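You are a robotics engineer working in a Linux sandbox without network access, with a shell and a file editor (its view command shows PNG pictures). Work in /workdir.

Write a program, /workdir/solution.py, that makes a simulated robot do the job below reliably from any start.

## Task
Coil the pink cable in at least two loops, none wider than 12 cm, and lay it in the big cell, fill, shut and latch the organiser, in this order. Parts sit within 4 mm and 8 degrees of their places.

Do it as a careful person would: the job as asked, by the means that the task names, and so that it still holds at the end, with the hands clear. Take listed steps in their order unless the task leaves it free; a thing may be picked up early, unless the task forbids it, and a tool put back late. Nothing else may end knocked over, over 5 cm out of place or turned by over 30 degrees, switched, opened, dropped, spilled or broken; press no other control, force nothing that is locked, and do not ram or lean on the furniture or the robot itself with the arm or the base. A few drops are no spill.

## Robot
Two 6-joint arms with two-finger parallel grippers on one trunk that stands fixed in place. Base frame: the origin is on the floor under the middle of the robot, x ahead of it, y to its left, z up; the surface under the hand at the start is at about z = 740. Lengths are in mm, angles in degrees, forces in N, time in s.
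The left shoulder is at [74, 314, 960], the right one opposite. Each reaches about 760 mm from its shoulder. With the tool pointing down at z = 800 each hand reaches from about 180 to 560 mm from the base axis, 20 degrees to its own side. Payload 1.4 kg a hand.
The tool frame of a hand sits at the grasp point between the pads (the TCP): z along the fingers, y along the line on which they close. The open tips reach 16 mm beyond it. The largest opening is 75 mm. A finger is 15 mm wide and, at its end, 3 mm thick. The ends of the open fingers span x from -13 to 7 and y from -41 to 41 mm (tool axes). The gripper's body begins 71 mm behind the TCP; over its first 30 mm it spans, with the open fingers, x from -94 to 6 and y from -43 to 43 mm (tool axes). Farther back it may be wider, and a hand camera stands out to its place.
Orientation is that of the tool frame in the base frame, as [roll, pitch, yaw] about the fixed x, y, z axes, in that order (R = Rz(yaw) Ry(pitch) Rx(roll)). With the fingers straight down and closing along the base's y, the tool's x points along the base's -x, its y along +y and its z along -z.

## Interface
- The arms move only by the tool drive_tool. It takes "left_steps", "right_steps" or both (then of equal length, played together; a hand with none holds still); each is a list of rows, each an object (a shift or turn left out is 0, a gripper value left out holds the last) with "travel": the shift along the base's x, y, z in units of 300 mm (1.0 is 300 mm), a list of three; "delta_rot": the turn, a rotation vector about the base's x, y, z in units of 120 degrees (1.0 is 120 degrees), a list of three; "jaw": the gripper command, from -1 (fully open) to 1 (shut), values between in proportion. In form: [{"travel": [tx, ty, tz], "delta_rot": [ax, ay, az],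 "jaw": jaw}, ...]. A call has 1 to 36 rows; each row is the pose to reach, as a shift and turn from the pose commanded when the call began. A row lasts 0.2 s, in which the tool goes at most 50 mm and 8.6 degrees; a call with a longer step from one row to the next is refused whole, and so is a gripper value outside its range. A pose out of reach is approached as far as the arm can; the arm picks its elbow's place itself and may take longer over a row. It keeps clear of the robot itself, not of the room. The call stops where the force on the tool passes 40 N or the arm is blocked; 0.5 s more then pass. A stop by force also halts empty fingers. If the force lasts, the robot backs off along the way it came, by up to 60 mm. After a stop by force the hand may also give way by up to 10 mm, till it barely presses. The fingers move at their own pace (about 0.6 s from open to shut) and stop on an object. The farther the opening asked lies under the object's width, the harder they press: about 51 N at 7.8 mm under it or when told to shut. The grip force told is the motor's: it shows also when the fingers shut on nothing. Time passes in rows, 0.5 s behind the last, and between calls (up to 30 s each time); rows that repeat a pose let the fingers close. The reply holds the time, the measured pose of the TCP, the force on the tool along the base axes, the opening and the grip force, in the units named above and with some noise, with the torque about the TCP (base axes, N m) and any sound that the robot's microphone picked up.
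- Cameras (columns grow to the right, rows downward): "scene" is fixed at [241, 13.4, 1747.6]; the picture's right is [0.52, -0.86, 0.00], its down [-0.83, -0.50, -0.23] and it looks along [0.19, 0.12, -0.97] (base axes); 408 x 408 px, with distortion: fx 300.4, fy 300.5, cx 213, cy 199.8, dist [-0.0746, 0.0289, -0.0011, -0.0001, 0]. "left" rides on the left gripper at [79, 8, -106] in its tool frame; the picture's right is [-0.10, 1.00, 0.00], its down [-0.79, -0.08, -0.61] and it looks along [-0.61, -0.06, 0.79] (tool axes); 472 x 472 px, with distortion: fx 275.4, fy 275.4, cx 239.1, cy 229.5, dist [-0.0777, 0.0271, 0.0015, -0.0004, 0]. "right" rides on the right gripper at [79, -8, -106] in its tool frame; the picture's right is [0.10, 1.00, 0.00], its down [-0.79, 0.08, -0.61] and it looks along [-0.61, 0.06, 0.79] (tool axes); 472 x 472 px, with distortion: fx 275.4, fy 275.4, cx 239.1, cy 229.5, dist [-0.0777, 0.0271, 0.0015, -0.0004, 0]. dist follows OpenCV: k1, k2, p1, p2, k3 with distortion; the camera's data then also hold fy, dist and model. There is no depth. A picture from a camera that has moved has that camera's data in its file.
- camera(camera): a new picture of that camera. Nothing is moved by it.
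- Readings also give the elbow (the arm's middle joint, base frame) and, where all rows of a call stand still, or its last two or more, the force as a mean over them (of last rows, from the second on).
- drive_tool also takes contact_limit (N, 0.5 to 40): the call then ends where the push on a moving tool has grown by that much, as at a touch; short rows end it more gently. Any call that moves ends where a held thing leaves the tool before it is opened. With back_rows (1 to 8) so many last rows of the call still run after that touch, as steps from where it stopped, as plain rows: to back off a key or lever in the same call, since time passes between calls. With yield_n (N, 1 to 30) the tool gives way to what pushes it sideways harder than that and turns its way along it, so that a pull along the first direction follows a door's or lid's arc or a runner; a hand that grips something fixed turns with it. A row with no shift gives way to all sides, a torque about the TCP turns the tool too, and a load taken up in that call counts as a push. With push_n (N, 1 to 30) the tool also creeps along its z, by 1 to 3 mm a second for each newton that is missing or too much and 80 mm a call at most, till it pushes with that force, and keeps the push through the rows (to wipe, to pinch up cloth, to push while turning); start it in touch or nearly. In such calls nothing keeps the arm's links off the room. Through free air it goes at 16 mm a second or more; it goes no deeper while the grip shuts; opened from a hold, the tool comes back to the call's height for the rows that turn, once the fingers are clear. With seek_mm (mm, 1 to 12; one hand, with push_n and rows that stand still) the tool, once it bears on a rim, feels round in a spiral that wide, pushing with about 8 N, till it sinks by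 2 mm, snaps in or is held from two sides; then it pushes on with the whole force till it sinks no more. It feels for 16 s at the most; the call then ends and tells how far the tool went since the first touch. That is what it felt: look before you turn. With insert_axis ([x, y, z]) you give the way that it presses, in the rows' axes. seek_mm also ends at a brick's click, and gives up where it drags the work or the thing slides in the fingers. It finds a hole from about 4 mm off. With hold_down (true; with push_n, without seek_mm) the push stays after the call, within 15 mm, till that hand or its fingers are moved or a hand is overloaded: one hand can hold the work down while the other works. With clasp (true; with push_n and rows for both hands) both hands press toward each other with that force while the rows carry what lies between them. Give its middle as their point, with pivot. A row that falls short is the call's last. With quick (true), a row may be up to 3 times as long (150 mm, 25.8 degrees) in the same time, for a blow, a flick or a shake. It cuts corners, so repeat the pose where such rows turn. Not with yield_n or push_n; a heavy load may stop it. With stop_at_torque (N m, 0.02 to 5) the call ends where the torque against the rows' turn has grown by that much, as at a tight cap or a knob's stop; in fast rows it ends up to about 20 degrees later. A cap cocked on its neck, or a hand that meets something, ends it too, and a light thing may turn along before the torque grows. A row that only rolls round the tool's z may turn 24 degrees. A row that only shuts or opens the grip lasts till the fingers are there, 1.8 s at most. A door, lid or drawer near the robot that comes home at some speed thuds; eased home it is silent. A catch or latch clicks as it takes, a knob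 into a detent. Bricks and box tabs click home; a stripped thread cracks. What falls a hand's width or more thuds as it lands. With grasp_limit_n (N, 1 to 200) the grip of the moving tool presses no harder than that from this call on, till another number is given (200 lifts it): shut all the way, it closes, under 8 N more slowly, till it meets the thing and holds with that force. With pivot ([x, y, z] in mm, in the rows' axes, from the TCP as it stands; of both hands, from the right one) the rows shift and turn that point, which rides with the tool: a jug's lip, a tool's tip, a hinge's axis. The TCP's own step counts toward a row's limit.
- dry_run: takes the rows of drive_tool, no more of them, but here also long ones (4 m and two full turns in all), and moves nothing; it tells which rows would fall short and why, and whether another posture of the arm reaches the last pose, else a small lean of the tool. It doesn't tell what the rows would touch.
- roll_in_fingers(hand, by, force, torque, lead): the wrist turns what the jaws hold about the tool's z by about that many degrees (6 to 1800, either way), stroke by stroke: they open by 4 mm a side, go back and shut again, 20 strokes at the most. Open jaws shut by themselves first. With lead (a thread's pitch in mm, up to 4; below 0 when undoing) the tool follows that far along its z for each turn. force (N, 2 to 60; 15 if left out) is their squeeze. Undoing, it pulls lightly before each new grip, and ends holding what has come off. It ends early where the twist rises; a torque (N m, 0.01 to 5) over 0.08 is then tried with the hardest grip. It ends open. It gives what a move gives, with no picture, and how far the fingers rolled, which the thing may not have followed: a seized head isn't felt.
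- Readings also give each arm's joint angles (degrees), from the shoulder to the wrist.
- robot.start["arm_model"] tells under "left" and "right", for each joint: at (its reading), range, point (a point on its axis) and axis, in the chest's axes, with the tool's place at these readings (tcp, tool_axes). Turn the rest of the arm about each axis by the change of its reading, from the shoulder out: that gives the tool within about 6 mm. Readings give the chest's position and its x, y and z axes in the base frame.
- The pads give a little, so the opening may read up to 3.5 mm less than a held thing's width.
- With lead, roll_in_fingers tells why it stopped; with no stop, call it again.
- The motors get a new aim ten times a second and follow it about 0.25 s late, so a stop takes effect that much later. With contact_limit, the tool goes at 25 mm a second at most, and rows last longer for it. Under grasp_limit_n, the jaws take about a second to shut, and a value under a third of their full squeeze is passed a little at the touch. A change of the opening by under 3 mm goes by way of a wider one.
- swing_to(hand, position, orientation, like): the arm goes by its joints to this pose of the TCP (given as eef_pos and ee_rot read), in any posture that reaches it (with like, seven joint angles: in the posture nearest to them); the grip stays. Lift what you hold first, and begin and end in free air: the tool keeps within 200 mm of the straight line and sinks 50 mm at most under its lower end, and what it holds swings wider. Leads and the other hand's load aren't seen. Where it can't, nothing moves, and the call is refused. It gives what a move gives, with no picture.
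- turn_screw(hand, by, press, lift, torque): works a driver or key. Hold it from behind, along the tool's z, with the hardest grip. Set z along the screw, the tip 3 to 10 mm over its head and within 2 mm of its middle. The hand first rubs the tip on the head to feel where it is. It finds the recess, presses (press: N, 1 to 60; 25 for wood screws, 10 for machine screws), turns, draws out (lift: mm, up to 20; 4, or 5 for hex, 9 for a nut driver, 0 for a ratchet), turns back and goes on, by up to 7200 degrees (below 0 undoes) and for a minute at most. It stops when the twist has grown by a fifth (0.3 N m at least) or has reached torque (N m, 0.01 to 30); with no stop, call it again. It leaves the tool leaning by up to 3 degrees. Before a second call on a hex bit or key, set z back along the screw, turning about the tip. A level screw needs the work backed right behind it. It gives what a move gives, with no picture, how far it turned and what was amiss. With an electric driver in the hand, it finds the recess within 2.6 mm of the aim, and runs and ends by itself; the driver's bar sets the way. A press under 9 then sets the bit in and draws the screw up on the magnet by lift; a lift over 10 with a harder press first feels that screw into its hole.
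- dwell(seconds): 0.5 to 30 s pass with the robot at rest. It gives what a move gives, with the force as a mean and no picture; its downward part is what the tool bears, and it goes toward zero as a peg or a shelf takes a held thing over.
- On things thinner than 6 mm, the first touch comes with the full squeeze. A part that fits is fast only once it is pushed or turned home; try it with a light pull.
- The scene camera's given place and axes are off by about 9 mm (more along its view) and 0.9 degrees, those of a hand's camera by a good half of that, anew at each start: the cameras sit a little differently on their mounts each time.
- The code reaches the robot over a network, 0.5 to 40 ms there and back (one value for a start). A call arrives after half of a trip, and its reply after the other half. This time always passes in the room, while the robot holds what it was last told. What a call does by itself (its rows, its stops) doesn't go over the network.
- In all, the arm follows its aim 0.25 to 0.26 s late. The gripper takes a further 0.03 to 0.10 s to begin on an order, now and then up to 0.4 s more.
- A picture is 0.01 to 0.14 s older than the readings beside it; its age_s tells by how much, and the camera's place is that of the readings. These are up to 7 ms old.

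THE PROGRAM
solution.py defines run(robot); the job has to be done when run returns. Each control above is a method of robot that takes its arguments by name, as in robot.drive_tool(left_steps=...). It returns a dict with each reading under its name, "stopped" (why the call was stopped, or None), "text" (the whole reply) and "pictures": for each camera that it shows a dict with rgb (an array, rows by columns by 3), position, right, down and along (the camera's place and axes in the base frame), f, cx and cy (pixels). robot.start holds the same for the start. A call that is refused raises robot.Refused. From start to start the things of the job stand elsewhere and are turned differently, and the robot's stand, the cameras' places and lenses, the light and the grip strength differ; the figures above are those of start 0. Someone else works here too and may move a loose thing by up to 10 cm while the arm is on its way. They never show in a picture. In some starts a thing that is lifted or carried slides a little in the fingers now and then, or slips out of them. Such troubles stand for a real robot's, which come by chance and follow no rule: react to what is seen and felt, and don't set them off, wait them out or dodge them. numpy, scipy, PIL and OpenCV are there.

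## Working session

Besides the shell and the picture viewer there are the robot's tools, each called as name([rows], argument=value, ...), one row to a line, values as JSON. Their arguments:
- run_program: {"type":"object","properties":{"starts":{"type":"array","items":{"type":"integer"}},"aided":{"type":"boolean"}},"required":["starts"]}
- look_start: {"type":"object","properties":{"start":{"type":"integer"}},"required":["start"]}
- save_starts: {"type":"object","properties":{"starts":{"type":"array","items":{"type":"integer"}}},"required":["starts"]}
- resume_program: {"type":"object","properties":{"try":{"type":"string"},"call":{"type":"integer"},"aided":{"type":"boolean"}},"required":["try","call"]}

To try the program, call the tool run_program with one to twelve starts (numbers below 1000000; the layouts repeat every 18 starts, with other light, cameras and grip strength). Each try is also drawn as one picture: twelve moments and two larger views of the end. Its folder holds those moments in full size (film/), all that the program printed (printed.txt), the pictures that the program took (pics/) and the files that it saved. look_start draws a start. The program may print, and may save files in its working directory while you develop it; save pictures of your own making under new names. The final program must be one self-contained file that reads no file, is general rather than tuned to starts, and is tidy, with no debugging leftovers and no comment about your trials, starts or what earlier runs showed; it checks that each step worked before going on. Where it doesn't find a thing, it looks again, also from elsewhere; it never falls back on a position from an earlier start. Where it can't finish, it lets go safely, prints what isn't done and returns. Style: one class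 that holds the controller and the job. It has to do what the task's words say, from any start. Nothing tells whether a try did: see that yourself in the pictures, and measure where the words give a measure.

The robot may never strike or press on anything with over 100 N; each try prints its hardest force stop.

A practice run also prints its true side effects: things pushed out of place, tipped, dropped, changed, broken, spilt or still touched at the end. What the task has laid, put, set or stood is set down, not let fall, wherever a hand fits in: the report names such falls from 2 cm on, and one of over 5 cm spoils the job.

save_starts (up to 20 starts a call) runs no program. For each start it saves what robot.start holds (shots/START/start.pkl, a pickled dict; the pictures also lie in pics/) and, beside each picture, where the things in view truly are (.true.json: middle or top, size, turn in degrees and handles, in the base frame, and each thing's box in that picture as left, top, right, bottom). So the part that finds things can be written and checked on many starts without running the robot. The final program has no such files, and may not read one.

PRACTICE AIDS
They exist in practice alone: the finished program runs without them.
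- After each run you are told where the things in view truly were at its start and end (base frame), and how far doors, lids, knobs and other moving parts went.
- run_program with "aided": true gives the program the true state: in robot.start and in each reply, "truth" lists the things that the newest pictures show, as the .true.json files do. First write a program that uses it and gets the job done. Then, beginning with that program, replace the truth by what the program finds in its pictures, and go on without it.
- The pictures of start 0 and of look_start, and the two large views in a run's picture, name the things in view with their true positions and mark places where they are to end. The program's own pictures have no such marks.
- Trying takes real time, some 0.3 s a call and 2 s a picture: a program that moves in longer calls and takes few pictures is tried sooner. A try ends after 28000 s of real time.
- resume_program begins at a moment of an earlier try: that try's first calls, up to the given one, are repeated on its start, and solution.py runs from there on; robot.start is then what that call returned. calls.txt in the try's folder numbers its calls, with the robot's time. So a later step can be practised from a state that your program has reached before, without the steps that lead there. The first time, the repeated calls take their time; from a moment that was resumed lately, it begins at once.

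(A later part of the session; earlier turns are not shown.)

```bash
cd /workdir; sed -n 1,520p dev/job.py
```

```text
"""Coil the pink cable, pack the cable organiser, shut it and latch it."""
from itertools import product

import cv2
import numpy as np
from scipy import ndimage as ndi
from scipy.spatial.transform import Rotation

HANDS = ('left', 'right')
SIDE = {'left': 1, 'right': -1}
OTHER = {'left': 'right', 'right': 'left'}
JOINTS = [0, 1, 3, 4, 5, 6]         # the joints that move, among the seven readings
TABLE = 740.0
RIM = 767.0                         # top of the organiser's walls
TIP = 16.0                          # the fingertips reach this far beyond the TCP
CAMERA = np.array([79.0, 0.0, -106.0])
HINGE = 66.0                        # behind the middle of the big cell
LID_OPEN = 188.4
PAD = np.array([0.0, 0.0, 13.0])    # where the fingertips pinch, in the tool frame
CABLE = 885.0
TRACED = 876                        # how long the cable looks from plug to plug
ELBOW_BENT = 34.0                   # the least bend of the elbow that keeps the arm from being stretched
MAP_CENTRE, MAP_HALF = np.array([400.0, -180.0]), np.array([280, 460])
OUTLINE = np.array([[90, 7, -126], [90, -7, -126], [-88, 46, -72], [-88, -46, -72], [-3, 51, -56], [-3, -51, -56],
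                    [0, 22, 5], [0, -22, 5], [-57, 27, -173], [-57, -27, -173], [-100, 0, -165]], float)
BALLS = np.array([[-3, 0, 8, 12], [-12, 0, -15, 20], [-25, 0, -42, 30], [-15, 22, -86, 25], [-15, -22, -86, 25],
                  [-70, 22, -86, 25], [-70, -22, -86, 25], [-44, 0, -135, 42], [-44, 0, -190, 45], [-95, 0, -165, 35],
                  [-44, 0, -250, 45], [85, 0, -118, 28], [40, 0, -115, 20]], float)
FINGER = np.array([[7, 39, 16], [7, 55, -40], [7, 60, -60], [-60, 38, -60], [-9, 38, 14]], float)
LEANS = np.array([lean for lean in product(range(-48, 49, 8), repeat=2) if np.hypot(*lean) < 52])
MIDDLE = 408.0
WHITE_PLUG = np.array([-3.5, 11.3, 752.0])      # where the white cable is gripped, from its middle
HOLES = np.array([14.5, 11.5, 758.0])           # between the two holes in that plug's shell
LATCHES = {'left': 89.0, 'right': -23.0}        # how far left of the big cell each hand's latch sits
SMALL_CELL = np.array([100.5, -31.5, 0.0])      # the empty one, as (left, back) from the big cell
RELEASE = np.array([-1.1, 1.5, 0.0])            # makes up for how the white cable shifts as it is let go
PITCH = -12                         # how the left hand leans as it takes the middle of the cable
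PLUG_WIDTH = {1: 11.0, -1: 16.5}    # of the half that is laid round to the left, and of the other
LOBES = {1: dict(kinks=((40, 138), (102, 121), (164, 121)), grip=136, drop=-77, aside=-15, anchor=(55, 25, 45), yaw=12,
                 hold=((50, 34), (52, 20), (32, 19)),
                 path=[(45, -47, 202, 295), (55, 8, 165, 490), (41, -9, 131, 478), (-10, -44, 107, 507), (1, -35, 16, 437), (-16, 17, 12, 503)]),
         -1: dict(kinks=((34, 150), (88, 134), (152, 121)), grip=128, drop=-85, aside=14, anchor=(8, 20, 45), yaw=32,
                  hold=((54, 39), (52, 20), (28, 15)),
                  path=[(24, -25, 231, 297), (5, -19, 167, 412), (-7, -59, 79, 396), (-67, 22, 70, 406), (-62, 17, 82, 439), (-20, 1, 10, 424)])}


def turn(axis, degrees):
    """Rotation matrix about 'x', 'y', 'z' or a unit vector."""
    axis = np.eye(3)['xyz'.index(axis)] if isinstance(axis, str) else np.asarray(axis, float)
    x, y, z = axis
    cross = np.array([[0, -z, y], [z, 0, -x], [-y, x, 0]])
    angle = np.radians(degrees)
    return np.eye(3) + np.sin(angle) * cross + (1 - np.cos(angle)) * cross @ cross


def spin(vector):
    """Rotation matrix of a rotation vector in degrees."""
    return Rotation.from_rotvec(vector, degrees=True).as_matrix()


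def twist(matrix):
    """Rotation vector, in degrees, of a rotation matrix."""
    return Rotation.from_matrix(matrix).as_rotvec(degrees=True)


def facing(yaw, lean=0.0, roll=0.0):
    """Tool axes with the fingers down, the camera behind them as seen along yaw, and the tips leaning ahead."""
    return turn('z', yaw) @ turn('y', -lean) @ turn('x', roll) @ np.diag([-1.0, 1.0, -1.0])


def heading(degrees):
    return np.array([np.cos(np.radians(degrees)), np.sin(np.radians(degrees))])


def bearing(vector):
    return np.degrees(np.arctan2(vector[1], vector[0]))


def wrap(degrees):
    return (degrees + 180.0) % 360.0 - 180.0


def lid_point(along, depth, angle=LID_OPEN):
    """(back, height) of a point of the lid, `along` from the hinge and `depth` outside its rim."""
    c, s = heading(angle)
    return HINGE - along * c + depth * s, RIM + along * s + depth * c


def frame(right, left, near, far):
    """The four sides of a rectangle that runs from right to left, and between two (back, height) points."""
    near, far = np.array(near, float), np.array(far, float)
    trim = 4 * (far - near) / np.linalg.norm(far - near)
    return [((right + 4, *near), (left - 4, *near)), ((right + 4, *far), (left - 4, *far)),
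            ((right, *(near + trim)), (right, *(far - trim))), ((left, *(near + trim)), (left, *(far - trim)))]


def lid_lines(angle):
    """Bright lines of the lid: its rim, and the ridge on its top."""
    return np.array(frame(-67, 133.2, lid_point(2.2, 0.9, angle), lid_point(127.4, 0.9, angle))
                    + frame(-54.9, 121.6, lid_point(12.5, 7, angle), lid_point(116.5, 7, angle)))


def organiser_lines():
    """Bright lines of the open organiser as (left, back, height) from the middle of the big cell."""
    lines = frame(-67, 133.5, (-63, RIM), (63, RIM))
    lines += [((66.9, -61, 766.2), (66.9, 61, 766.2)), ((69, 0, 766.2), (131.5, 0, 766.2))]
    lines += frame(-54.9, 121.6, (-50.6, 741.2), (50.6, 741.2))
    return np.vstack([lines, lid_lines(LID_OPEN)])


def bundle_pattern():
    """Points on and round the strapped white cable, as (left, back, height) from its middle, and how bright each is."""
    left, back = np.mgrid[-32:33, -32:33].reshape(2, -1) * 1.0
    radius = np.hypot(left, back)
    shade, height = np.select([radius < 17, radius < 26.5], [0.15, 0.65], 0.3), np.where(radius < 28, 750.0, 747.0)
    for right_end, left_end, front, rear, top, bright in ((-4, 4, -26, -17, 752, 0.0), (-13, 7, 2, 18, 758.5, 1.0),
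                                                          (8, 19, 4, 15, 758, 0.25), (-22, -13, 8, 11, 757, 0.9),
                                                          (-7, 8, -18, -8, 758, 1.0), (-13, -8, -17, -9, 757, 0.25),
                                                          (8, 18, -15, -12, 757, 0.9)):
        inside = (left >= right_end) & (left <= left_end) & (back >= front) & (back <= rear)
        shade[inside], height[inside] = bright, top
    return np.c_[left - 1, back + 1, height][radius < 32], shade[radius < 32]


BUNDLE, BUNDLE_SHADE = bundle_pattern()
LINES = organiser_lines()
RIM_LINES, BODY_LINES = 6, 10       # how many of the lines belong to the rim, and to the body


class Job:
    """The controller of the two arms and the job that they do."""

    class Failed(Exception):
        """A step could not be finished."""

    def __init__(self, robot):
        self.robot = robot
        self.reply = robot.start
        chest = np.array(robot.start['chest position'], float)
        self.arm = {}
        for hand in HANDS:
            model = robot.start['arm_model'][hand]
            axes = np.array(model['axis'], float)[JOINTS]
            self.arm[hand] = dict(
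                at=np.array(model['at'], float)[JOINTS], range=np.array(model['range'], float)[JOINTS],
                points=np.array(model['point'], float)[JOINTS] + chest,
                axes=axes / np.linalg.norm(axes, axis=1)[:, None], tcp=np.array(model['tcp'], float) + chest,
                tool=Rotation.from_matrix(np.array(model['tool_axes'], float).T).as_matrix())
        self.error = {hand: np.zeros(12) for hand in HANDS}     # joint offsets; camera shift and turn on its mount
        self.command, self.target, self.aims = {}, {}, {}       # where each hand was sent: as read, truly, as joints
        for hand in HANDS:
            self.resume(hand)
        self.level = {hand: 0.0 for hand in HANDS}              # how much higher than reckoned the tips touch
        self.clicks = 0                                         # how many clicks have been heard
        self.lift = 0.0                                         # how much higher than it is the organiser last looked
        self.kinks = {1: [], -1: []}                            # where each half of the pink cable has been bent
        self.hooks = {}                                         # how a half's end was laid down, as points from its plug on
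        self.ends = {}                                          # where the plug of each half is thought to be
        self.box = None                                         # x, y of the big cell and the heading of its back

    # ---------------------------------------------------------------- kinematics

    def chain(self, hand, angles):
        """Tool pose at these joint angles, with a point on each joint's axis and that axis."""
        arm = self.arm[hand]
        rot, shift, points, axes = np.eye(3), np.zeros(3), [], []
        for point, axis, change in zip(arm['points'], arm['axes'], angles - arm['at']):
            points.append(rot @ point + shift)
            axes.append(rot @ axis)
            step = turn(axis, change)
            shift = rot @ (point - step @ point) + shift
            rot = rot @ step
        return rot @ arm['tcp'] + shift, rot @ arm['tool'], np.array(points), np.array(axes)

    def solve(self, hand, pos, rot, margin=2.0, seed=None, loose=False):
        """Joint readings that truly put the tool at this pose, or None; if loose, as near to the pose as they get."""
        arm, offset, lever = self.arm[hand], self.error[hand][:6], 60 if loose else 150
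        low, high = np.maximum(arm['range'][:, 0] + margin, [-180, -180, ELBOW_BENT, -180, 0, -180]), arm['range'][:, 1] - margin
        if seed is None:
            base = bearing(pos[:2] - arm['points'][0, :2]) * arm['axes'][0, 2]
            wrist = wrap(bearing(-rot[:2, 0]) - base * arm['axes'][0, 2]) * np.sign(arm['axes'][5, 2])
            seed = [base, 25, 95, 55, 90, wrist]
        angles = np.clip(seed, low, high)
        for _ in range(30):
            p, r, points, axes = self.chain(hand, angles + offset)
            miss = np.r_[pos - p, np.radians(twist(rot @ r.T)) * lever]
            size = np.linalg.norm(miss)
            if size < 0.1:
                return angles
            jac = np.vstack([np.cross(axes, p - points).T, axes.T * lever])
            pull = jac.T @ miss
            jac[:, (angles <= low) & (pull < 0) | (angles >= high) & (pull > 0)] = 0
            step = np.linalg.solve(jac.T @ jac + (400 if loose else 25) * np.eye(6), jac.T @ miss * min(1, 100 / size))
            angles = np.clip(angles + np.degrees(step), low, high)
        return angles if loose else None

    def reachable(self, hand, pos, rot, margin=4.0):
        """Whether the arm reaches this pose with the hand clear of the robot's platform and of the other hand."""
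        if self.platform_gap(pos, rot) < -8 or self.hand_gap(pos, rot, *self.pose(OTHER[hand])) < 10:
            return False
        angles = self.solve(hand, np.asarray(pos, float), rot, margin)
        if angles is None:
            return False
        read = self.chain(hand, angles)[:2]
        return self.platform_gap(*read) > 4 and self.hand_gap(*read, *self.reading(OTHER[hand])) > 18

    @staticmethod
    def platform_gap(pos, rot):
        points = pos + OUTLINE @ rot.T
        return np.hypot(np.maximum(points[:, 0] - 143, 0), np.maximum(np.abs(points[:, 2] - 827) - 25, 0)).min() - 34

    @staticmethod
    def hand_gap(pos, rot, other_pos, other_rot):
        ours, theirs = pos + BALLS[:, :3] @ rot.T, other_pos + BALLS[:, :3] @ other_rot.T
        return (np.linalg.norm(ours[:, None] - theirs, axis=2) - BALLS[:, 3:] - BALLS[:, 3]).min()

    def angles(self, hand):
        return np.array(self.reply[hand + '_joint angles'], float)[JOINTS]

    def reading(self, hand):
        return (np.array(self.reply[hand + '_eef_pos'], float),
                Rotation.from_euler('xyz', self.reply[hand + '_ee_rot'], degrees=True).as_matrix())

    def corrected(self, hand, angles, pos, rot):
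        """Where something on the hand truly is that is read at this pose."""
        p0, r0, _, _ = self.chain(hand, angles)
        p1, r1, _, _ = self.chain(hand, angles + self.error[hand][:6])
        fix = r1 @ r0.T
        return p1 + fix @ (pos - p0), fix @ rot

    def pose(self, hand):
        return self.corrected(hand, self.angles(hand), *self.reading(hand))

    def opening(self, hand):
        return self.reply[hand + '_grip_width']

    # ---------------------------------------------------------------- motion

    def swivel(self, hand, angles):
        """How far the first and the last joint together turn a hand about the vertical."""
        signs = np.sign(self.arm[hand]['axes'][:, 2])
        return angles[0] * signs[0] + angles[5] * signs[5]

    def path(self, hand, start, pos, rot, step, angle):
        """Joint readings along the way to a true pose: on a straight line if the arm allows, else by the joints."""
        end = self.solve(hand, pos, rot, 1.5)
        if end is None:
            end = self.solve(hand, pos, rot, 1.5, start, loose=True)
        (p0, r0, _, _), (p1, r1, _, _) = (self.chain(hand, angles + self.error[hand][:6]) for angles in (start, end))
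        total = r1 @ r0.T
        yaw = bearing([total[0, 0] + total[1, 1], total[1, 0] - total[0, 1]])
        wanted = self.swivel(hand, end) - self.swivel(hand, start)
        yaw = wanted + wrap(yaw - wanted)       # the way round that the wrist's range allows
        tilt = twist(turn('z', -yaw) @ total)
        swing = np.hypot(abs(yaw) + abs(tilt[2]), np.linalg.norm(tilt[:2]))
        shares = np.linspace(0, 1, int(max(np.linalg.norm(p1 - p0) / step, swing / angle)) + 2)[1:]
        plain = start + shares[:, None] * (end - start)
        straight = [self.solve(hand, p0 + (p1 - p0) * share, turn('z', yaw * share) @ spin(tilt * share) @ r0, 1.0, seed)
                    for share, seed in zip(shares, plain)]
        return list(plain) if any(angles is None for angles in straight) else straight

    def drive(self, hand, *goals, step=45.0, angle=8.0, jaw=None, hold=0, **options):
        """Take a hand through true poses (position, axes), then hold for some rows; False if it stops or falls short."""
        way, poses = [self.aims[hand]], [self.command[hand]]
        for pos, rot in goals:
            way += self.path(hand, way[-1], np.array(pos, float), rot, step, angle)
        for angles in way[1:]:
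            (p0, r0), (p1, r1, _, _) = poses[-1], self.chain(hand, angles)
            p1[0] += max(0.0, 4 - self.platform_gap(p1, r1))
            swing = twist(r1 @ r0.T)
            count = int(max(np.linalg.norm(p1 - p0) / 49.5, np.linalg.norm(swing) / 8.5)) + 1
            poses += [(p0 + (p1 - p0) * share, spin(swing * share) @ r0) for share in np.arange(1, count + 1) / count]
< truncated lines 273-278 >
...][0] - p0) / 300), delta_rot=list(twist(poses[k][1] @ r0.T) / 120), **grip)
                    for k in part]
            self.reply = self.robot.drive_tool(**{hand + '_steps': rows}, **options)
            self.command[hand] = poses[part[-1]]
            self.clicks += self.reply['text'].count('click')
            self.heard()
            behind = np.linalg.norm(self.reading(hand)[0] - self.command[hand][0])
            if self.reply['stopped'] or 'out of reach' in self.reply['text'] or behind > 45:
                self.note('short:', round(behind), [l[l.find('row'):] for l in self.reply['text'].split('\n') if 'row' in l])
                self.resume(hand)
                return False
        return True

    def resume(self, hand):
        """Take the place where a hand stands as the one that it was sent to."""
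        self.command[hand], self.target[hand], self.aims[hand] = self.reading(hand), self.pose(hand), self.angles(hand)

    def move(self, hand, pos=None, rot=None, **options):
        pos = self.target[hand][0] if pos is None else pos
        rot = self.target[hand][1] if rot is None else rot
        return self.drive(hand, (pos, rot), **options)

    def grip(self, hand, width, hold=0, **options):
        """Open to this width; 0 shuts the fingers with their full squeeze."""
        return self.move(hand, jaw=width, hold=hold, **options)

    def park(self, hand):
        """Take a hand up and out to its own side."""
        pos, home = self.pose(hand)[0], np.array([280, 440 * SIDE[hand], 950])
        if pos[2] < 880:
            self.rise(hand, 890)
        if np.linalg.norm(self.target[hand][0] - home) > 1:
            self.move(hand, home, facing(10 * SIDE[hand]))

    def rise(self, hand, height):
        """Go straight up to this height."""
        return self.move(hand, np.r_[self.target[hand][0][:2], height])

    def tip(self, hand):
        pos, rot = self.pose(hand)
        return pos + rot @ PAD

    def resting(self, hand, point, rot, width, surface):
        """Place of the TCP with the pads round a point and the lowest corner of the fingers on a surface."""
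        low = TIP * -rot[2, 2] + 6 * abs(rot[2, 0]) + width / 2 * abs(rot[2, 1])
        return np.r_[np.asarray(point)[:2] - (rot @ PAD)[:2], surface + low + self.level[hand]]

    def lower(self, hand, pos, firmly):
        """Go down to a place, or onto what is just above it; gives how far above it that is, and the joints' give."""
        self.move(hand, pos + [0, 0, 9], step=20)
        lag, above = np.clip(self.pose(hand)[0] - self.target[hand][0], -8, 8), np.inf
        for deeper in (4, 8, 12, 16, 20)[:5 if firmly else 3]:
            self.move(hand, pos - lag - [0, 0, deeper], step=5, hold=1)
            before, above = above, self.pose(hand)[0][2] - pos[2]
            if before - above < 1.6 if firmly else above + deeper > 2.0:
                break
        return above, lag

    def pinch(self, hand, point, rot, width, surface=TABLE, firmly=True, gently=False):
        """Set the open fingertips lightly on the surface round a point and shut them; gives the opening."""
        pos = self.resting(hand, point, rot, width, surface)
        self.move(hand, pos + [0, 0, 45], rot, jaw=width)
        above, lag = self.lower(hand, pos, firmly)
        self.level[hand] += np.clip(above, -4, 1) * firmly
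        if gently:
            self.move(hand, pos - lag + [0, 0, min(above, 1) - 2], jaw=0, hold=5, grasp_limit_n=5)
        shut = 0 if gently or rot[2, 2] < -0.94 else 1.3        # leaning tips would crush a cable into their corner
        self.move(hand, pos - lag + [0, 0, min(above, 1) - 2 - firmly], jaw=shut, hold=3, grasp_limit_n=200)
        return self.opening(hand)

    # ---------------------------------------------------------------- pictures

    def picture(self, hand):
        """A picture of a hand's camera with the joint readings that go with it."""
        self.reply = {**self.reply, **self.robot.camera(camera=hand)}
        shot = self.reply['pictures'][hand]
        rgb = np.asarray(shot['rgb'], np.float32)
        view = dict(hand=hand, rgb=rgb, angles=self.angles(hand), tool=self.reading(hand),
                    focal=np.array([shot['f'], shot['fy']]), middle=np.array([shot['cx'], shot['cy']]),
                    dist=np.array(shot['dist'], float), pos=np.array(shot['position'], float),
                    rot=np.array([shot['right'], shot['down'], shot['along']], float).T,
                    pink=3 * (rgb @ np.float32([1, -1.5, 0.5])) / (rgb.sum(2) + 30),
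                    bright=np.log(cv2.GaussianBlur(0.6 * rgb[..., 2] + 0.4 * rgb[..., 1], (0, 0), 0.7) + 25))
        pos, rot = self.pose(hand)
        for side in (-1, 1) if self.opening(hand) > 70 else ():
            cv2.fillConvexPoly(view['pink'], np.int32(self.project(view, pos + FINGER * [1, side, 1] @ rot.T)), np.nan)
        return view

    def camera(self, view):
        """True place and axes of the camera that took a view."""
        hand, error = view['hand'], self.error[view['hand']]
        pos, rot = self.corrected(hand, view['angles'], view['pos'], view['rot'])
        tool = self.chain(hand, view['angles'] + error[:6])[1]
        return pos + tool @ error[6:9], spin(tool @ error[9:]) @ rot

    def project(self, view, points, camera=None):
        """Pixels of points in the base frame; those out of sight land outside the picture."""
        pos, rot = camera or self.camera(view)
        local = (np.asarray(points, float) - pos) @ rot
        x, y = (local[..., k] / np.maximum(local[..., 2], 1e-3) for k in (0, 1))
        r2 = np.minimum(x * x + y * y, 3.0)
        k1, k2, p1, p2, k3 = view['dist']
        radial = 1 + r2 * (k1 + r2 * (k2 + r2 * k3))
        bent = np.stack([x * radial + 2 * p1 * x * y + p2 * (r2 + 2 * x * x),
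                         y * radial + 2 * p2 * x * y + p1 * (r2 + 2 * y * y)], -1)
        return np.where((r2 < 3.0)[..., None], bent * view['focal'] + view['middle'], -99.0)

    def overhead(self, view, layer, centre, half, height, yaw=0.0, cell=1.0, fill=0.0):
        """A layer of a view on a level plane: rows run along yaw, columns to the left of it."""
        rows, cols = (np.arange(-(n // cell), n // cell + 1) * cell for n in np.broadcast_to(half, 2))
        flat = centre[:2] + rows[:, None, None] * heading(yaw) + cols[None, :, None] * heading(yaw + 90)
        pixels = self.project(view, np.dstack([flat, height(flat) if callable(height) else np.full(flat.shape[:2], height)])).astype(np.float32)
        return cv2.remap(layer, pixels[..., 0], pixels[..., 1], cv2.INTER_LINEAR, borderValue=fill)

    def aim(self, hand, point, yaw=0.0, lean=0.0, roll=0.0, height=920.0, tilt=np.eye(3)):
        """A reachable pose, leaning more if need be, whose camera has the point in the clear part of its picture."""
        for extra in (0, 10, 20, 30, 40):
            rot = tilt @ facing(yaw, lean + extra, roll)
            eye, ray = rot @ CAMERA, rot @ np.array([-0.28, 0.0, 0.96])
            pos = np.r_[point[:2] - eye[:2] + ray[:2] * (height + eye[2] - TABLE) / ray[2], height]
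            if (pos + rot @ [-130, 0, -130])[0] < 570 and self.reachable(hand, pos, rot):
                return pos, rot
        return None

    def look(self, hand, point, **how):
        """A picture of a place on the table, or None if the hand cannot take it that way."""
        goal = self.aim(hand, np.asarray(point, float), **how)
        if goal is None or not self.move(hand, *goal, jaw=75, hold=1):
            return None
        return self.picture(hand)

    def radial(self, hand, point):
        """Heading from the arm's first axis to a point."""
        return bearing(np.asarray(point)[:2] - self.arm[hand]['points'][0, :2])

    # ---------------------------------------------------------------- the organiser and the calibration

    def placed(self, points, box=None):
        """Base-frame place of (left, back, height) points of the organiser."""
        box = self.box if box is None else box
        points = np.asarray(points, float)
        flat = box[:2] + points[..., :1] * heading(box[2] + 90) + points[..., 1:2] * heading(box[2])
        return np.concatenate([flat, points[..., 2:] + sum(box[3:])], -1)

    def spot_box(self, view, centre=(330, 20), radius=190, yaws=np.arange(-50, 51, 2.0), lifts=(0,)):
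        """Score and pose (x, y, heading, seeming lift) of the best match of the organiser's rim in a view."""
        centre, best, half = np.array(centre, float), (0.0, None), radius + 150
        for yaw, lift in product(yaws, lifts):
            top = self.overhead(view, view['bright'], centre, half, RIM + lift, yaw, 2.0, np.nan)
            ridges = []
            for axis in (0, 1):
                ridge = np.nan_to_num(top - np.maximum(np.roll(top, 2, axis), np.roll(top, -2, axis)))
                ridge = ndi.uniform_filter1d(np.clip(ridge, -0.03, 0.08), 7, 1 - axis)
                ridges.append(ndi.maximum_filter1d(ridge, 3, axis).clip(0))
            score = 0
            for (a, b), weight in zip(LINES[:RIM_LINES, :, 1::-1], (1, 1, 1, 1, 2, 2)):
                axis, length = int(a[0] != b[0]), int(np.linalg.norm(b - a) / 2)
                line = ndi.uniform_filter1d(ridges[axis], length, 1 - axis) * length * weight
                score = score + np.roll(line, -np.round((a + b) / 4).astype(int), (0, 1))
            score = score[75:-75, 75:-75]
            if score.max() > best[0]:
                back, left = (np.array(np.unravel_index(score.argmax(), score.shape)) - radius // 2) * 2.0
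                best = score.max(), np.r_[centre + back * heading(yaw) + left * heading(yaw + 90), yaw, lift]
        return best

    def edges(self, view, box, lines, reach):
        """Points on the organiser's lines, each with the nearest bright ridge in the view and the normal there."""
        counts = (np.linalg.norm(lines[:, 1] - lines[:, 0], axis=1) / 4).astype(int)
        points = np.vstack([np.linspace(a, b, n) for (a, b), n in zip(lines, counts)])
        ahead = points + np.repeat((lines[:, 1] - lines[:, 0]) / counts[:, None], counts, 0)
        pixels = self.project(view, self.placed(points, box))
        along = self.project(view, self.placed(ahead, box)) - pixels
        along /= np.linalg.norm(along, axis=1)[:, None] + 1e-9
        normal = np.c_[-along[:, 1], along[:, 0]]
        offsets = np.arange(-reach - 3, reach + 3.1, 0.5)
        across = pixels[:, None] + offsets[:, None] * normal[:, None]
        profile = np.mean([ndi.map_coordinates(view['bright'], (across + k * along[:, None]).T[::-1], order=1,
                                               cval=np.nan).T for k in (-2, 0, 2)], 0)
        flanks = profile[:, :-12], profile[:, 12:]
        ridge = np.nan_to_num(profile[:, 6:-6] - 0.6 * np.maximum(*flanks) - 0.4 * np.minimum(*flanks))
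        offsets = offsets[6:-6]
        peak = (ridge * np.exp(-0.5 * (offsets / reach) ** 2)).argmax(1)
        inner = np.clip(peak, 1, len(offsets) - 2)
        before, top, after = (ridge[np.arange(len(ridge)), inner + k] for k in (-1, 0, 1))
        offset = offsets[inner] + np.clip(0.25 * (before - after) / np.minimum(before - 2 * top + after, -1e-6), -.5, .5)
        good = (top > 0.04) & (peak == inner)
        return points[good], (pixels + offset[:, None] * normal)[good], normal[good]

    def edge_terms(self, view, box, found):
        """Distances of found edges from the model's, and their slopes for the arm's errors and the box's pose."""
        points, pixels, normal = found
        hand, (pos, rot) = view['hand'], self.camera(view)
        world = self.placed(points, box)
        now = self.project(view, world, (pos, rot))
        slope = np.stack([((self.project(view, world + 0.1 * e, (pos, rot)) - now) * normal).sum(1) / 0.1
                          for e in np.eye(3)], 1)
        _, tool, pivots, axes = self.chain(hand, view['angles'] + self.error[hand][:6])

        def about(pivot, axis):
            return np.radians((np.cross(axis, world - pivot) * slope).sum(1))
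        arm = np.c_[np.transpose([-about(p, a) for p, a in zip(pivots, axes)]), -slope @ tool,
                    np.transpose([-about(pos, a) for a in tool.T])]
        return ((pixels - now) * normal).sum(1), arm, np.c_[slope[:, :2], about(np.r_[box[:2], 0], [0, 0, 1]), slope[:, 2]]

    def fingertips(self, views):
        """Pixels of the two open fingertips, which stand dark in all the views of one hand."""
        grey = np.percentile([view['rgb'].mean(2) / np.median(view['rgb'][:200]) for view in views], 75, 0)
        found = []
        for x, y in np.round(self.tip_pixels(views[0])).astype(int):
            patch = ndi.gaussian_filter(grey[y - 40:y + 60, x - 45:x + 45], 0.7)
            level = 0.55 * np.percentile(patch[-25:], 25) + 0.45 * np.percentile(patch[:25], 15)
            labels = ndi.label(ndi.binary_opening(patch < level, np.ones((2, 2))))[0]
            rows, cols = np.nonzero(labels == np.bincount(labels[-1], minlength=2)[1:].argmax() + 1)
            found.append([cols[rows < rows.min() + 3].mean() + x - 45, rows.min() + y - 40.5])
        return np.array(found)

    def tip_pixels(self, view):
        """Where the open fingertips should show in a view."""
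        pos, rot = self.corrected(view['hand'], view['angles'], *view['tool'])
        return self.project(view, pos + np.array([[6, -39, 15.5], [6, 39, 15.5]]) @ rot.T)

    def tip_terms(self, view, found):
        """Distances of the found fingertips from the model's, and their slopes for the camera's mount."""
        error, now, slopes = self.error[view['hand']], self.tip_pixels(view), []
        for k in range(6, 12):
            error[k] += 0.01
            slopes.append((self.tip_pixels(view) - now).ravel() / 0.01)
            error[k] -= 0.01
        return (found - now).ravel(), np.transpose(slopes)

    def calibrate(self, views):
        """Fit both arms' joint offsets and camera mounts, and the organiser's pose, to its lines in the views."""
        self.box = np.median([view['box'][:3] for view in views], 0)
        prior = np.r_[np.tile([2.0] * 5 + [3.0] + [3.5] * 3 + [0.5] * 3, 2), 100, 100, 100] ** -2.0
        own = [[view for view in views if view['hand'] == hand] for hand in HANDS]
        tips = [self.fingertips(some) for some in own]
        for first, (count, reach) in enumerate(((RIM_LINES, 6), (RIM_LINES, 8), (RIM_LINES, 5), (None, 5), (None, 3.5),
                                                (None, 2.5), (None, 2.5))):
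            found = [self.edges(view, self.box if first else view['box'], LINES[:count], reach) for view in views]
            for scale in (4, 1, 0.4) if first else (100, 10, 3, 1):
                normal = np.diag(prior)
                pull = -prior * np.r_[self.error['left'], self.error['right'], 0, 0, 0]
                for view, edges in zip(views, found):
```

```bash
cd /workdir; sed -n 270,281p dev/job.py; echo ......; sed -n 1225,1502p dev/job.py
```

```text
            swing = twist(r1 @ r0.T)
            count = int(max(np.linalg.norm(p1 - p0) / 49.5, np.linalg.norm(swing) / 8.5)) + 1
            poses += [(p0 + (p1 - p0) * share, spin(swing * share) @ r0) for share in np.arange(1, count + 1) / count]
        self.aims[hand], self.target[hand] = way[-1], self.chain(hand, way[-1] + self.error[hand][:6])[:2]
        poses = poses[1:] + poses[-1:] * hold
        grip = {} if jaw is None else {'jaw': float(np.clip(1 - jaw / 37.5, -1, 1))}
        for part in np.array_split(np.arange(len(poses)), (len(poses) + 21) // 22):
            p0, r0 = self.command[hand]
            rows = [dict(travel=list((poses[k][0] - p0) / 300), delta_rot=list(twist(poses[k][1] @ r0.T) / 120), **grip)
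                    for k in part]
            self.reply = self.robot.drive_tool(**{hand + '_steps': rows}, **options)
            self.command[hand] = poses[part[-1]]
......
                return (self.tip('right') - self.tip('left'))[:2] @ heading(pull)
        return None

    def kink(self, sense, length):
        """Bend the end of one half of the cable, so that it keeps a hook, and leave that turned toward the cell."""
        pull = self.pull(sense)
        for place, bend in LOBES[sense]['kinks']:
            for attempt in range(6):
                if sense > 0 and attempt in (2, 4):
                    self.keep_parked()
                grip = self.grip_tail(sense, place)
                if not grip:
                    if attempt % 2:
                        self.straighten(sense, length)
                    continue
                (shape, along, yaw, lean, course), held = grip, self.tip('left')[:2]
                straight = yaw + wrap(pull - course)
                spot = held + (length - along - 25) * heading(pull)
                self.sweep('right', [(*self.tip('right')[:2], TABLE + 12, yaw), (*spot, TABLE + 12, straight + 15 * sense)], lean)
                reach = self.tauten(pull)
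                self.note('taut', reach and round(reach + along), round(length))
                if reach:
                    break
                self.put_down([(*spot, TABLE + 8, straight)], lean)
                self.ends[sense] = spot + self.plug_of(shape) @ turn('z', yaw - straight)[:2, :2]
                self.check_anchor()
            else:
                raise self.Failed('the end of the pink cable could not be gripped')
            spot, length, bent = held + (reach - 10) * heading(pull), reach + along - 5, straight + sense * bend
            self.sweep('right', [(*(spot + 10 * heading(pull)), TABLE + 12, straight + 40 * sense), (*spot, TABLE + 12, bent)], lean)
            self.kinks[sense].append(along + 5)
            if len(self.kinks[sense]) == len(LOBES[sense]['kinks']):
                self.turn_round(sense, length - along, grip, bent)
            else:
                spot += 10 * heading(pull + 90 * sense) - 35 * heading(pull)
                self.put_down([(*spot, TABLE + 8, bent - 10 * sense)], lean)
                self.ends[sense] = spot + self.plug_of(shape) @ turn('z', yaw - bent + 20 * sense)[:2, :2]

    def check_anchor(self):
        if not self.holds('left'):
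            raise self.Failed('the pink cable slipped from the left hand')

    def lay(self, sense, yaw, lean, turned):
        """Raise the held end high, turn it round and lower it into the big cell, so that its half forms a loop."""
        plan = LOBES[sense]
        way = np.array([(x * sense, y, TABLE + z, yaw + sense * max(0, total - turned)) for x, y, z, total in plan['path']])
        way[:, :2] = self.box[:2] + way[:, :2] @ turn('z', -plan['yaw'])[:2, :2]
        self.sweep('right', [(*self.tip('right')[:2], TABLE + 80, yaw), way[0]], lean, (0, -15))
        if not self.holds('right'):
            self.let_go('right')
            return False
        self.anchor(plan['yaw'], *plan['hold'][0])
        self.sweep('right', way, lean, (0, -15))
        self.anchor(plan['yaw'], *plan['hold'][1])
        self.sink('right', TABLE + 10)
        self.ends[sense] = self.box[:2]
        self.let_go('right')
        self.rise('right', 880)
        self.anchor(plan['yaw'], *plan['hold'][2])
        return True

    def lobe(self, sense, length):
        """Make one half of the cable into a loop in the big cell, while the left hand holds the middle."""
        plan = LOBES[sense]
        self.anchor(*plan['anchor'])
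        if sense < 0:
            self.keep_parked(45)
        self.kink(sense, length)
        self.view_cell()
        for stroke in range(10):
            grip, stance, turned = self.grip_tail(sense, plan['grip']), None, 260
            if grip:
                _, along, yaw, lean, course = grip
                stance, turned = (yaw, lean), self.wound(sense, course)
                room = sense * (self.radial('right', self.box) - yaw) + 120
                self.note('stroke', sense, 'turned', round(turned), 'can', round(turned + room))
                if turned + room < plan['path'][-1][3] - 40:
                    self.turn_round(sense, length - along - 30, grip, yaw)
                    continue
            elif stroke % 4 == 1:
                self.straighten(sense, length)
            elif stroke % 4 == 2:       # shifting the middle shifts an end that cannot be gripped where it lies
                self.anchor(plan['anchor'][0], *((-30, 45) if stroke < 4 else (30, 70)))
            elif stroke % 4 == 3:
                stance = self.grip_strand(sense)
            if stance and self.lay(sense, *stance, turned):
                if self.lies_inside(sense):
                    return
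                self.note('REDO')
                self.check_anchor()
                self.anchor(*plan['anchor'])
                self.straighten(sense, length)
                if sense > 0:
                    self.keep_parked()
        raise self.Failed('the pink cable could not be laid in a loop')

    def view_cell(self, hand='right'):
        """Look down on the big cell, as straight as a hand can, and take the organiser's pose anew."""
        goals = [self.aim(hand, self.box[:2], yaw=self.box[2] - SIDE[hand] * aside, lean=lean, height=height)
                 for aside, lean, height in product((0, 25, -25, -50, 50), (-14, -8), (920, 895))]
        goals = sorted(filter(None, goals), key=lambda goal: np.linalg.norm((goal[0] + goal[1] @ CAMERA - self.box)[:2]) // 25)
        for goal in goals[:5:2]:
            self.move(hand, *goal, jaw=75, hold=1)
            view = self.picture(hand)
            if self.relocate(view):
                return view
        raise self.Failed('the organiser was not found again')

    def inside(self, view, places):
        """How far inside the big cell's walls something may be that shows at these places on the level of their top."""
        eye = self.camera(view)[0]
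        return np.maximum(self.in_cell(places), self.in_cell(eye[:2] + (places - eye[:2]) * (eye[2] - TABLE - 4) / (eye[2] - RIM)))

    def overhang(self, view, plug):
        """How far a plug sticks out over the big cell's walls."""
        point, pointing, width = plug
        return -self.inside(view, point + np.arange(-9, 1.3 * width + 1)[:, None] * heading(pointing)).min()

    def outline(self, view):
        """Points on the outline of all the pink in and round the big cell, on the level of the top of its walls."""
        mask = ndi.binary_opening(np.nan_to_num(self.pink_map(view, self.box[:2], 140, RIM + 3 + self.lift)) > 0.33)
        labels = ndi.label(ndi.binary_dilation(mask, iterations=2))[0] * mask
        mask &= np.bincount(labels.ravel())[labels] > 150       # smaller specks are reflections in the walls
        return np.argwhere(mask & ~ndi.binary_erosion(mask)) + self.box[:2] - 140

    def lies_inside(self, sense):
        """Put the plug of a half that has been laid into the big cell; False if it lies too far out for that."""
        for attempt in range(3):
            view = self.view_cell()
            self.save(view, ('cellB' if sense > 0 else 'cellA') + '_' * attempt)
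            plug = self.own_plug(view, self.box[:2], 140, sense, RIM + 3 + self.lift)
            self.note('laid', plug and round(self.overhang(view, plug), 1), np.sum(self.inside(view, self.outline(view)) < -5))
            if plug is None and (sense > 0 or self.inside(view, self.outline(view)).min(initial=0) < -12):
                plug = self.find_plug(sense, 4)
                plug = plug if plug and self.in_cell(plug[0]) < -10 else None
            if plug is None or self.in_cell(plug[0]) > -10 and self.overhang(view, plug) < 6:
                return True
            if self.in_cell(plug[0]) < -110 or attempt == 2:
                return self.in_cell(plug[0]) > -15
            if not self.tuck(*plug, sense) and attempt and self.in_cell(plug[0]) > -60:
                return True         # it is put right when both hands are free

    def spill(self, view, slack):
        """Place, heading and thickness of a piece of the pink cable that seems to reach over the big cell's walls, or None."""
        for plug in self.plugs(view, self.box[:2], 140, RIM + 3 + self.lift):
            if self.overhang(view, plug) > 6 + slack:
                return plug
            if self.overhang(view, plug) > slack - 0.5:
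                return min(plug[0] + np.arange(-9, 20)[:, None] * heading(plug[1]), key=self.in_cell), plug[1], 0
        cells = self.outline(view)
        depth = self.inside(view, cells)
        self.note('spill', view['hand'], np.sort(depth)[[0, 8, 30]], np.round(self.local(self.camera(view)[0])))
        if np.sum(depth < -slack) < 9:
            return None
        far = cells[depth.argmin()]
        if depth.min() < -15:
            view = self.look(view['hand'], far, yaw=0.6 * self.radial(view['hand'], far), lean=10, height=950)
            for plug in self.plugs(view, far, 140, self.draped(far)) if view else ():
                if self.in_cell(plug[0]) < -8:
                    return plug
        near = cells[np.linalg.norm(cells - far, axis=1) < 18]
        axis = np.linalg.svd(near - near.mean(0), full_matrices=False)[2][0]
        return near.mean(0), bearing(axis * np.sign(axis @ (near.mean(0) - self.box[:2]))), 0

    def tuck(self, point, pointing, thick, sense=0, hand='right'):
        """Put a piece that sticks out back into the big cell, a plug with a turn along its loop; False if it is not gripped."""
        sense = sense or (1 if thick < 13.5 else -1)
        if thick:
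            grip = self.grip_plug((point, pointing, thick), sense, hand)
        else:
            point = self.locate_strand(point, pointing, [hand], 3)
            grip = point is not None and self.plug_stance(point, pointing, sense, 27, hand)
            grip = grip and self.pinch_strand(hand, point, facing(*grip[:2]), 8) and grip
        self.note('tuck', point, round(pointing), round(thick), grip, self.opening(hand))
        if not grip:
            return False
        (yaw, lean, pointing), tip = grip, self.tip(hand)
        side, radius = bearing(tip[:2] - self.box[:2]), np.linalg.norm(tip[:2] - self.box[:2])
        advance = np.clip(1.35 * (radius - 50), 15, 120) * bool(thick)
        swing = sense * np.clip(100 + wrap(sense * (side - pointing) + advance), 0, 200) * bool(thick)
        between, spot = (self.box[:2] + r * heading(side + sense * share * advance) for r, share in ((15 + radius / 2, 0.5), (30, 1)))
        self.note('swing', round(radius), round(advance), round(swing))
        self.sweep(hand, [(*tip[:2], max(tip[2], RIM) + 12, yaw), (*between, RIM + 22, yaw + 0.6 * swing),
                             (*spot, RIM + 14, yaw + 1.1 * swing), (*spot, TABLE + 12, yaw + swing)], lean, step=20)
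        self.sink(hand, TABLE + 11)
        self.ends[sense] = spot
        self.let_go(hand, 16)
        return True

    def put_back(self, piece):
        """Tuck a piece in with whichever hand can grip it; False if neither can."""
        for hand in HANDS[::-1]:
            self.park(OTHER[hand])
            if self.tuck(*piece, hand=hand):
                return True
        return False

    def wipe(self, point):
        """Push a piece that lies on a wall into the big cell with the shut fingers, and press it down there."""
        back, left = self.local(point)
        side = 90 * np.sign(left) if abs(left) - 65 > abs(back) - 61 else 180 * (back < 0)
        out, along = heading(self.box[2] + side), heading(self.box[2] + side + 90)
        wall, aside = 67 if side % 180 else 63, np.clip((point - self.box[:2]) @ along, -46, 46)
        start, low = max((point - self.box[:2]) @ out - wall, 0) + 16, RIM + {0: 3, 90: 2}.get(side, -4)
        stops = ((start, 1, RIM + 30, 0), (start, 1, low, 0), (4, 1, low, 0), (3, 1, RIM + 2, 0), (-12, 0.85, RIM + 2, 10),
                 (-14, 0.8, RIM - 12, 28), (-34, 0.8, RIM + 16, 32))
        for slant, hand, pitch, flip in product((1, 0.5, 0, -0.5), HANDS[::-1], (0, -12, 12, -24, 24), (-90, 90)):
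            poses = []
            for beyond, share, height, lean in stops:
                rot = turn(np.r_[along, 0], -slant * lean if slant > 0 else -30 * slant) @ facing(self.box[2] + side + flip * np.sign(aside or 1), pitch)
                poses.append((self.resting(hand, self.box[:2] + (wall + beyond) * out + share * aside * along, rot, 4, height), rot))
            if all(self.reachable(hand, *pose) for pose in poses):
                break
        else:
            self.note('no wipe', side)
            return False
        self.park(OTHER[hand])
        self.approach(hand, *poses[0], jaw=0)
        misses = []
        for pos, rot in poses:
            self.move(hand, self.target[hand][0] + pos - self.pose(hand)[0], rot, step=8, angle=5)
            self.move(hand, self.target[hand][0] + np.clip(pos - self.pose(hand)[0], -8, 8), step=8)
            misses.append(np.round([(self.pose(hand)[0] - pos)[:2] @ out, self.pose(hand)[0][2] - pos[2]]))
        self.note('wipe', hand, slant, side, round(aside), round(start), pitch, flip, *misses)
        self.rise(hand, 860)
        return True

    def wind(self):
        """Hold the middle of the pink cable over the big cell and lay each half round in it."""
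        middle = self.take_middle()
        lengths = {-1: middle, 1: CABLE - 30 - middle}
        if not self.anchor(*LOBES[1]['anchor']):
            raise self.Failed('the left hand cannot hold the cable over the big cell')
        if min(np.linalg.norm(self.ends[1] - place) for place in (self.ends[-1], self.parking())) < 110:
            self.straighten(1, lengths[1])
        self.move_plug(-1, self.parking(), -85)
        self.keep(lengths=lengths)
        self.lobe(1, lengths[1])
        self.lobe(-1, lengths[-1])
        self.park('right')
        if self.in_cell(self.tip('left')) < 8:
            self.rise('left', self.target['left'][0][2] + 30)
            self.anchor(24, 32, 42, 12)
        for radius in (32, 18):     # the last bit of the way presses the loops together
            self.anchor(24, radius, 12, 12)
        self.let_go('left')
        self.park('left')

    def coil(self):
        """Coil the pink cable in the big cell."""
        self.wind()
        for attempt in range(7):
            for hand in HANDS[::-1]:
                self.park(OTHER[hand])
                view = self.view_cell(hand)
                self.save(view, 'cell' if hand == 'right' else 'cellL')
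                self.save(view, 'cell%d' % attempt)
                spill = self.spill(view, 2 * max(attempt - 1, 0))
                if spill:
                    pinch = spill[2] and attempt % 3 < 2 or self.in_cell(spill[0]) < -22
                    if not (pinch and self.put_back(spill)) and not self.wipe(spill[0]) and not pinch:
                        self.put_back(spill)
                    break
            else:
                return
        raise self.Failed('the pink cable does not lie coiled in the big cell')

    def release(self):
        """Set down what the hands hold, and take them away."""
        for hand in HANDS[::-1]:
            if self.opening(hand) < 20:
                tip = self.tip(hand)
                self.rise(hand, self.target[hand][0][2] - max(0, tip[2] - self.relief(tip) - 18))
                self.let_go(hand)
            self.park(hand)

    # ---------------------------------------------------------------- the white cable
```

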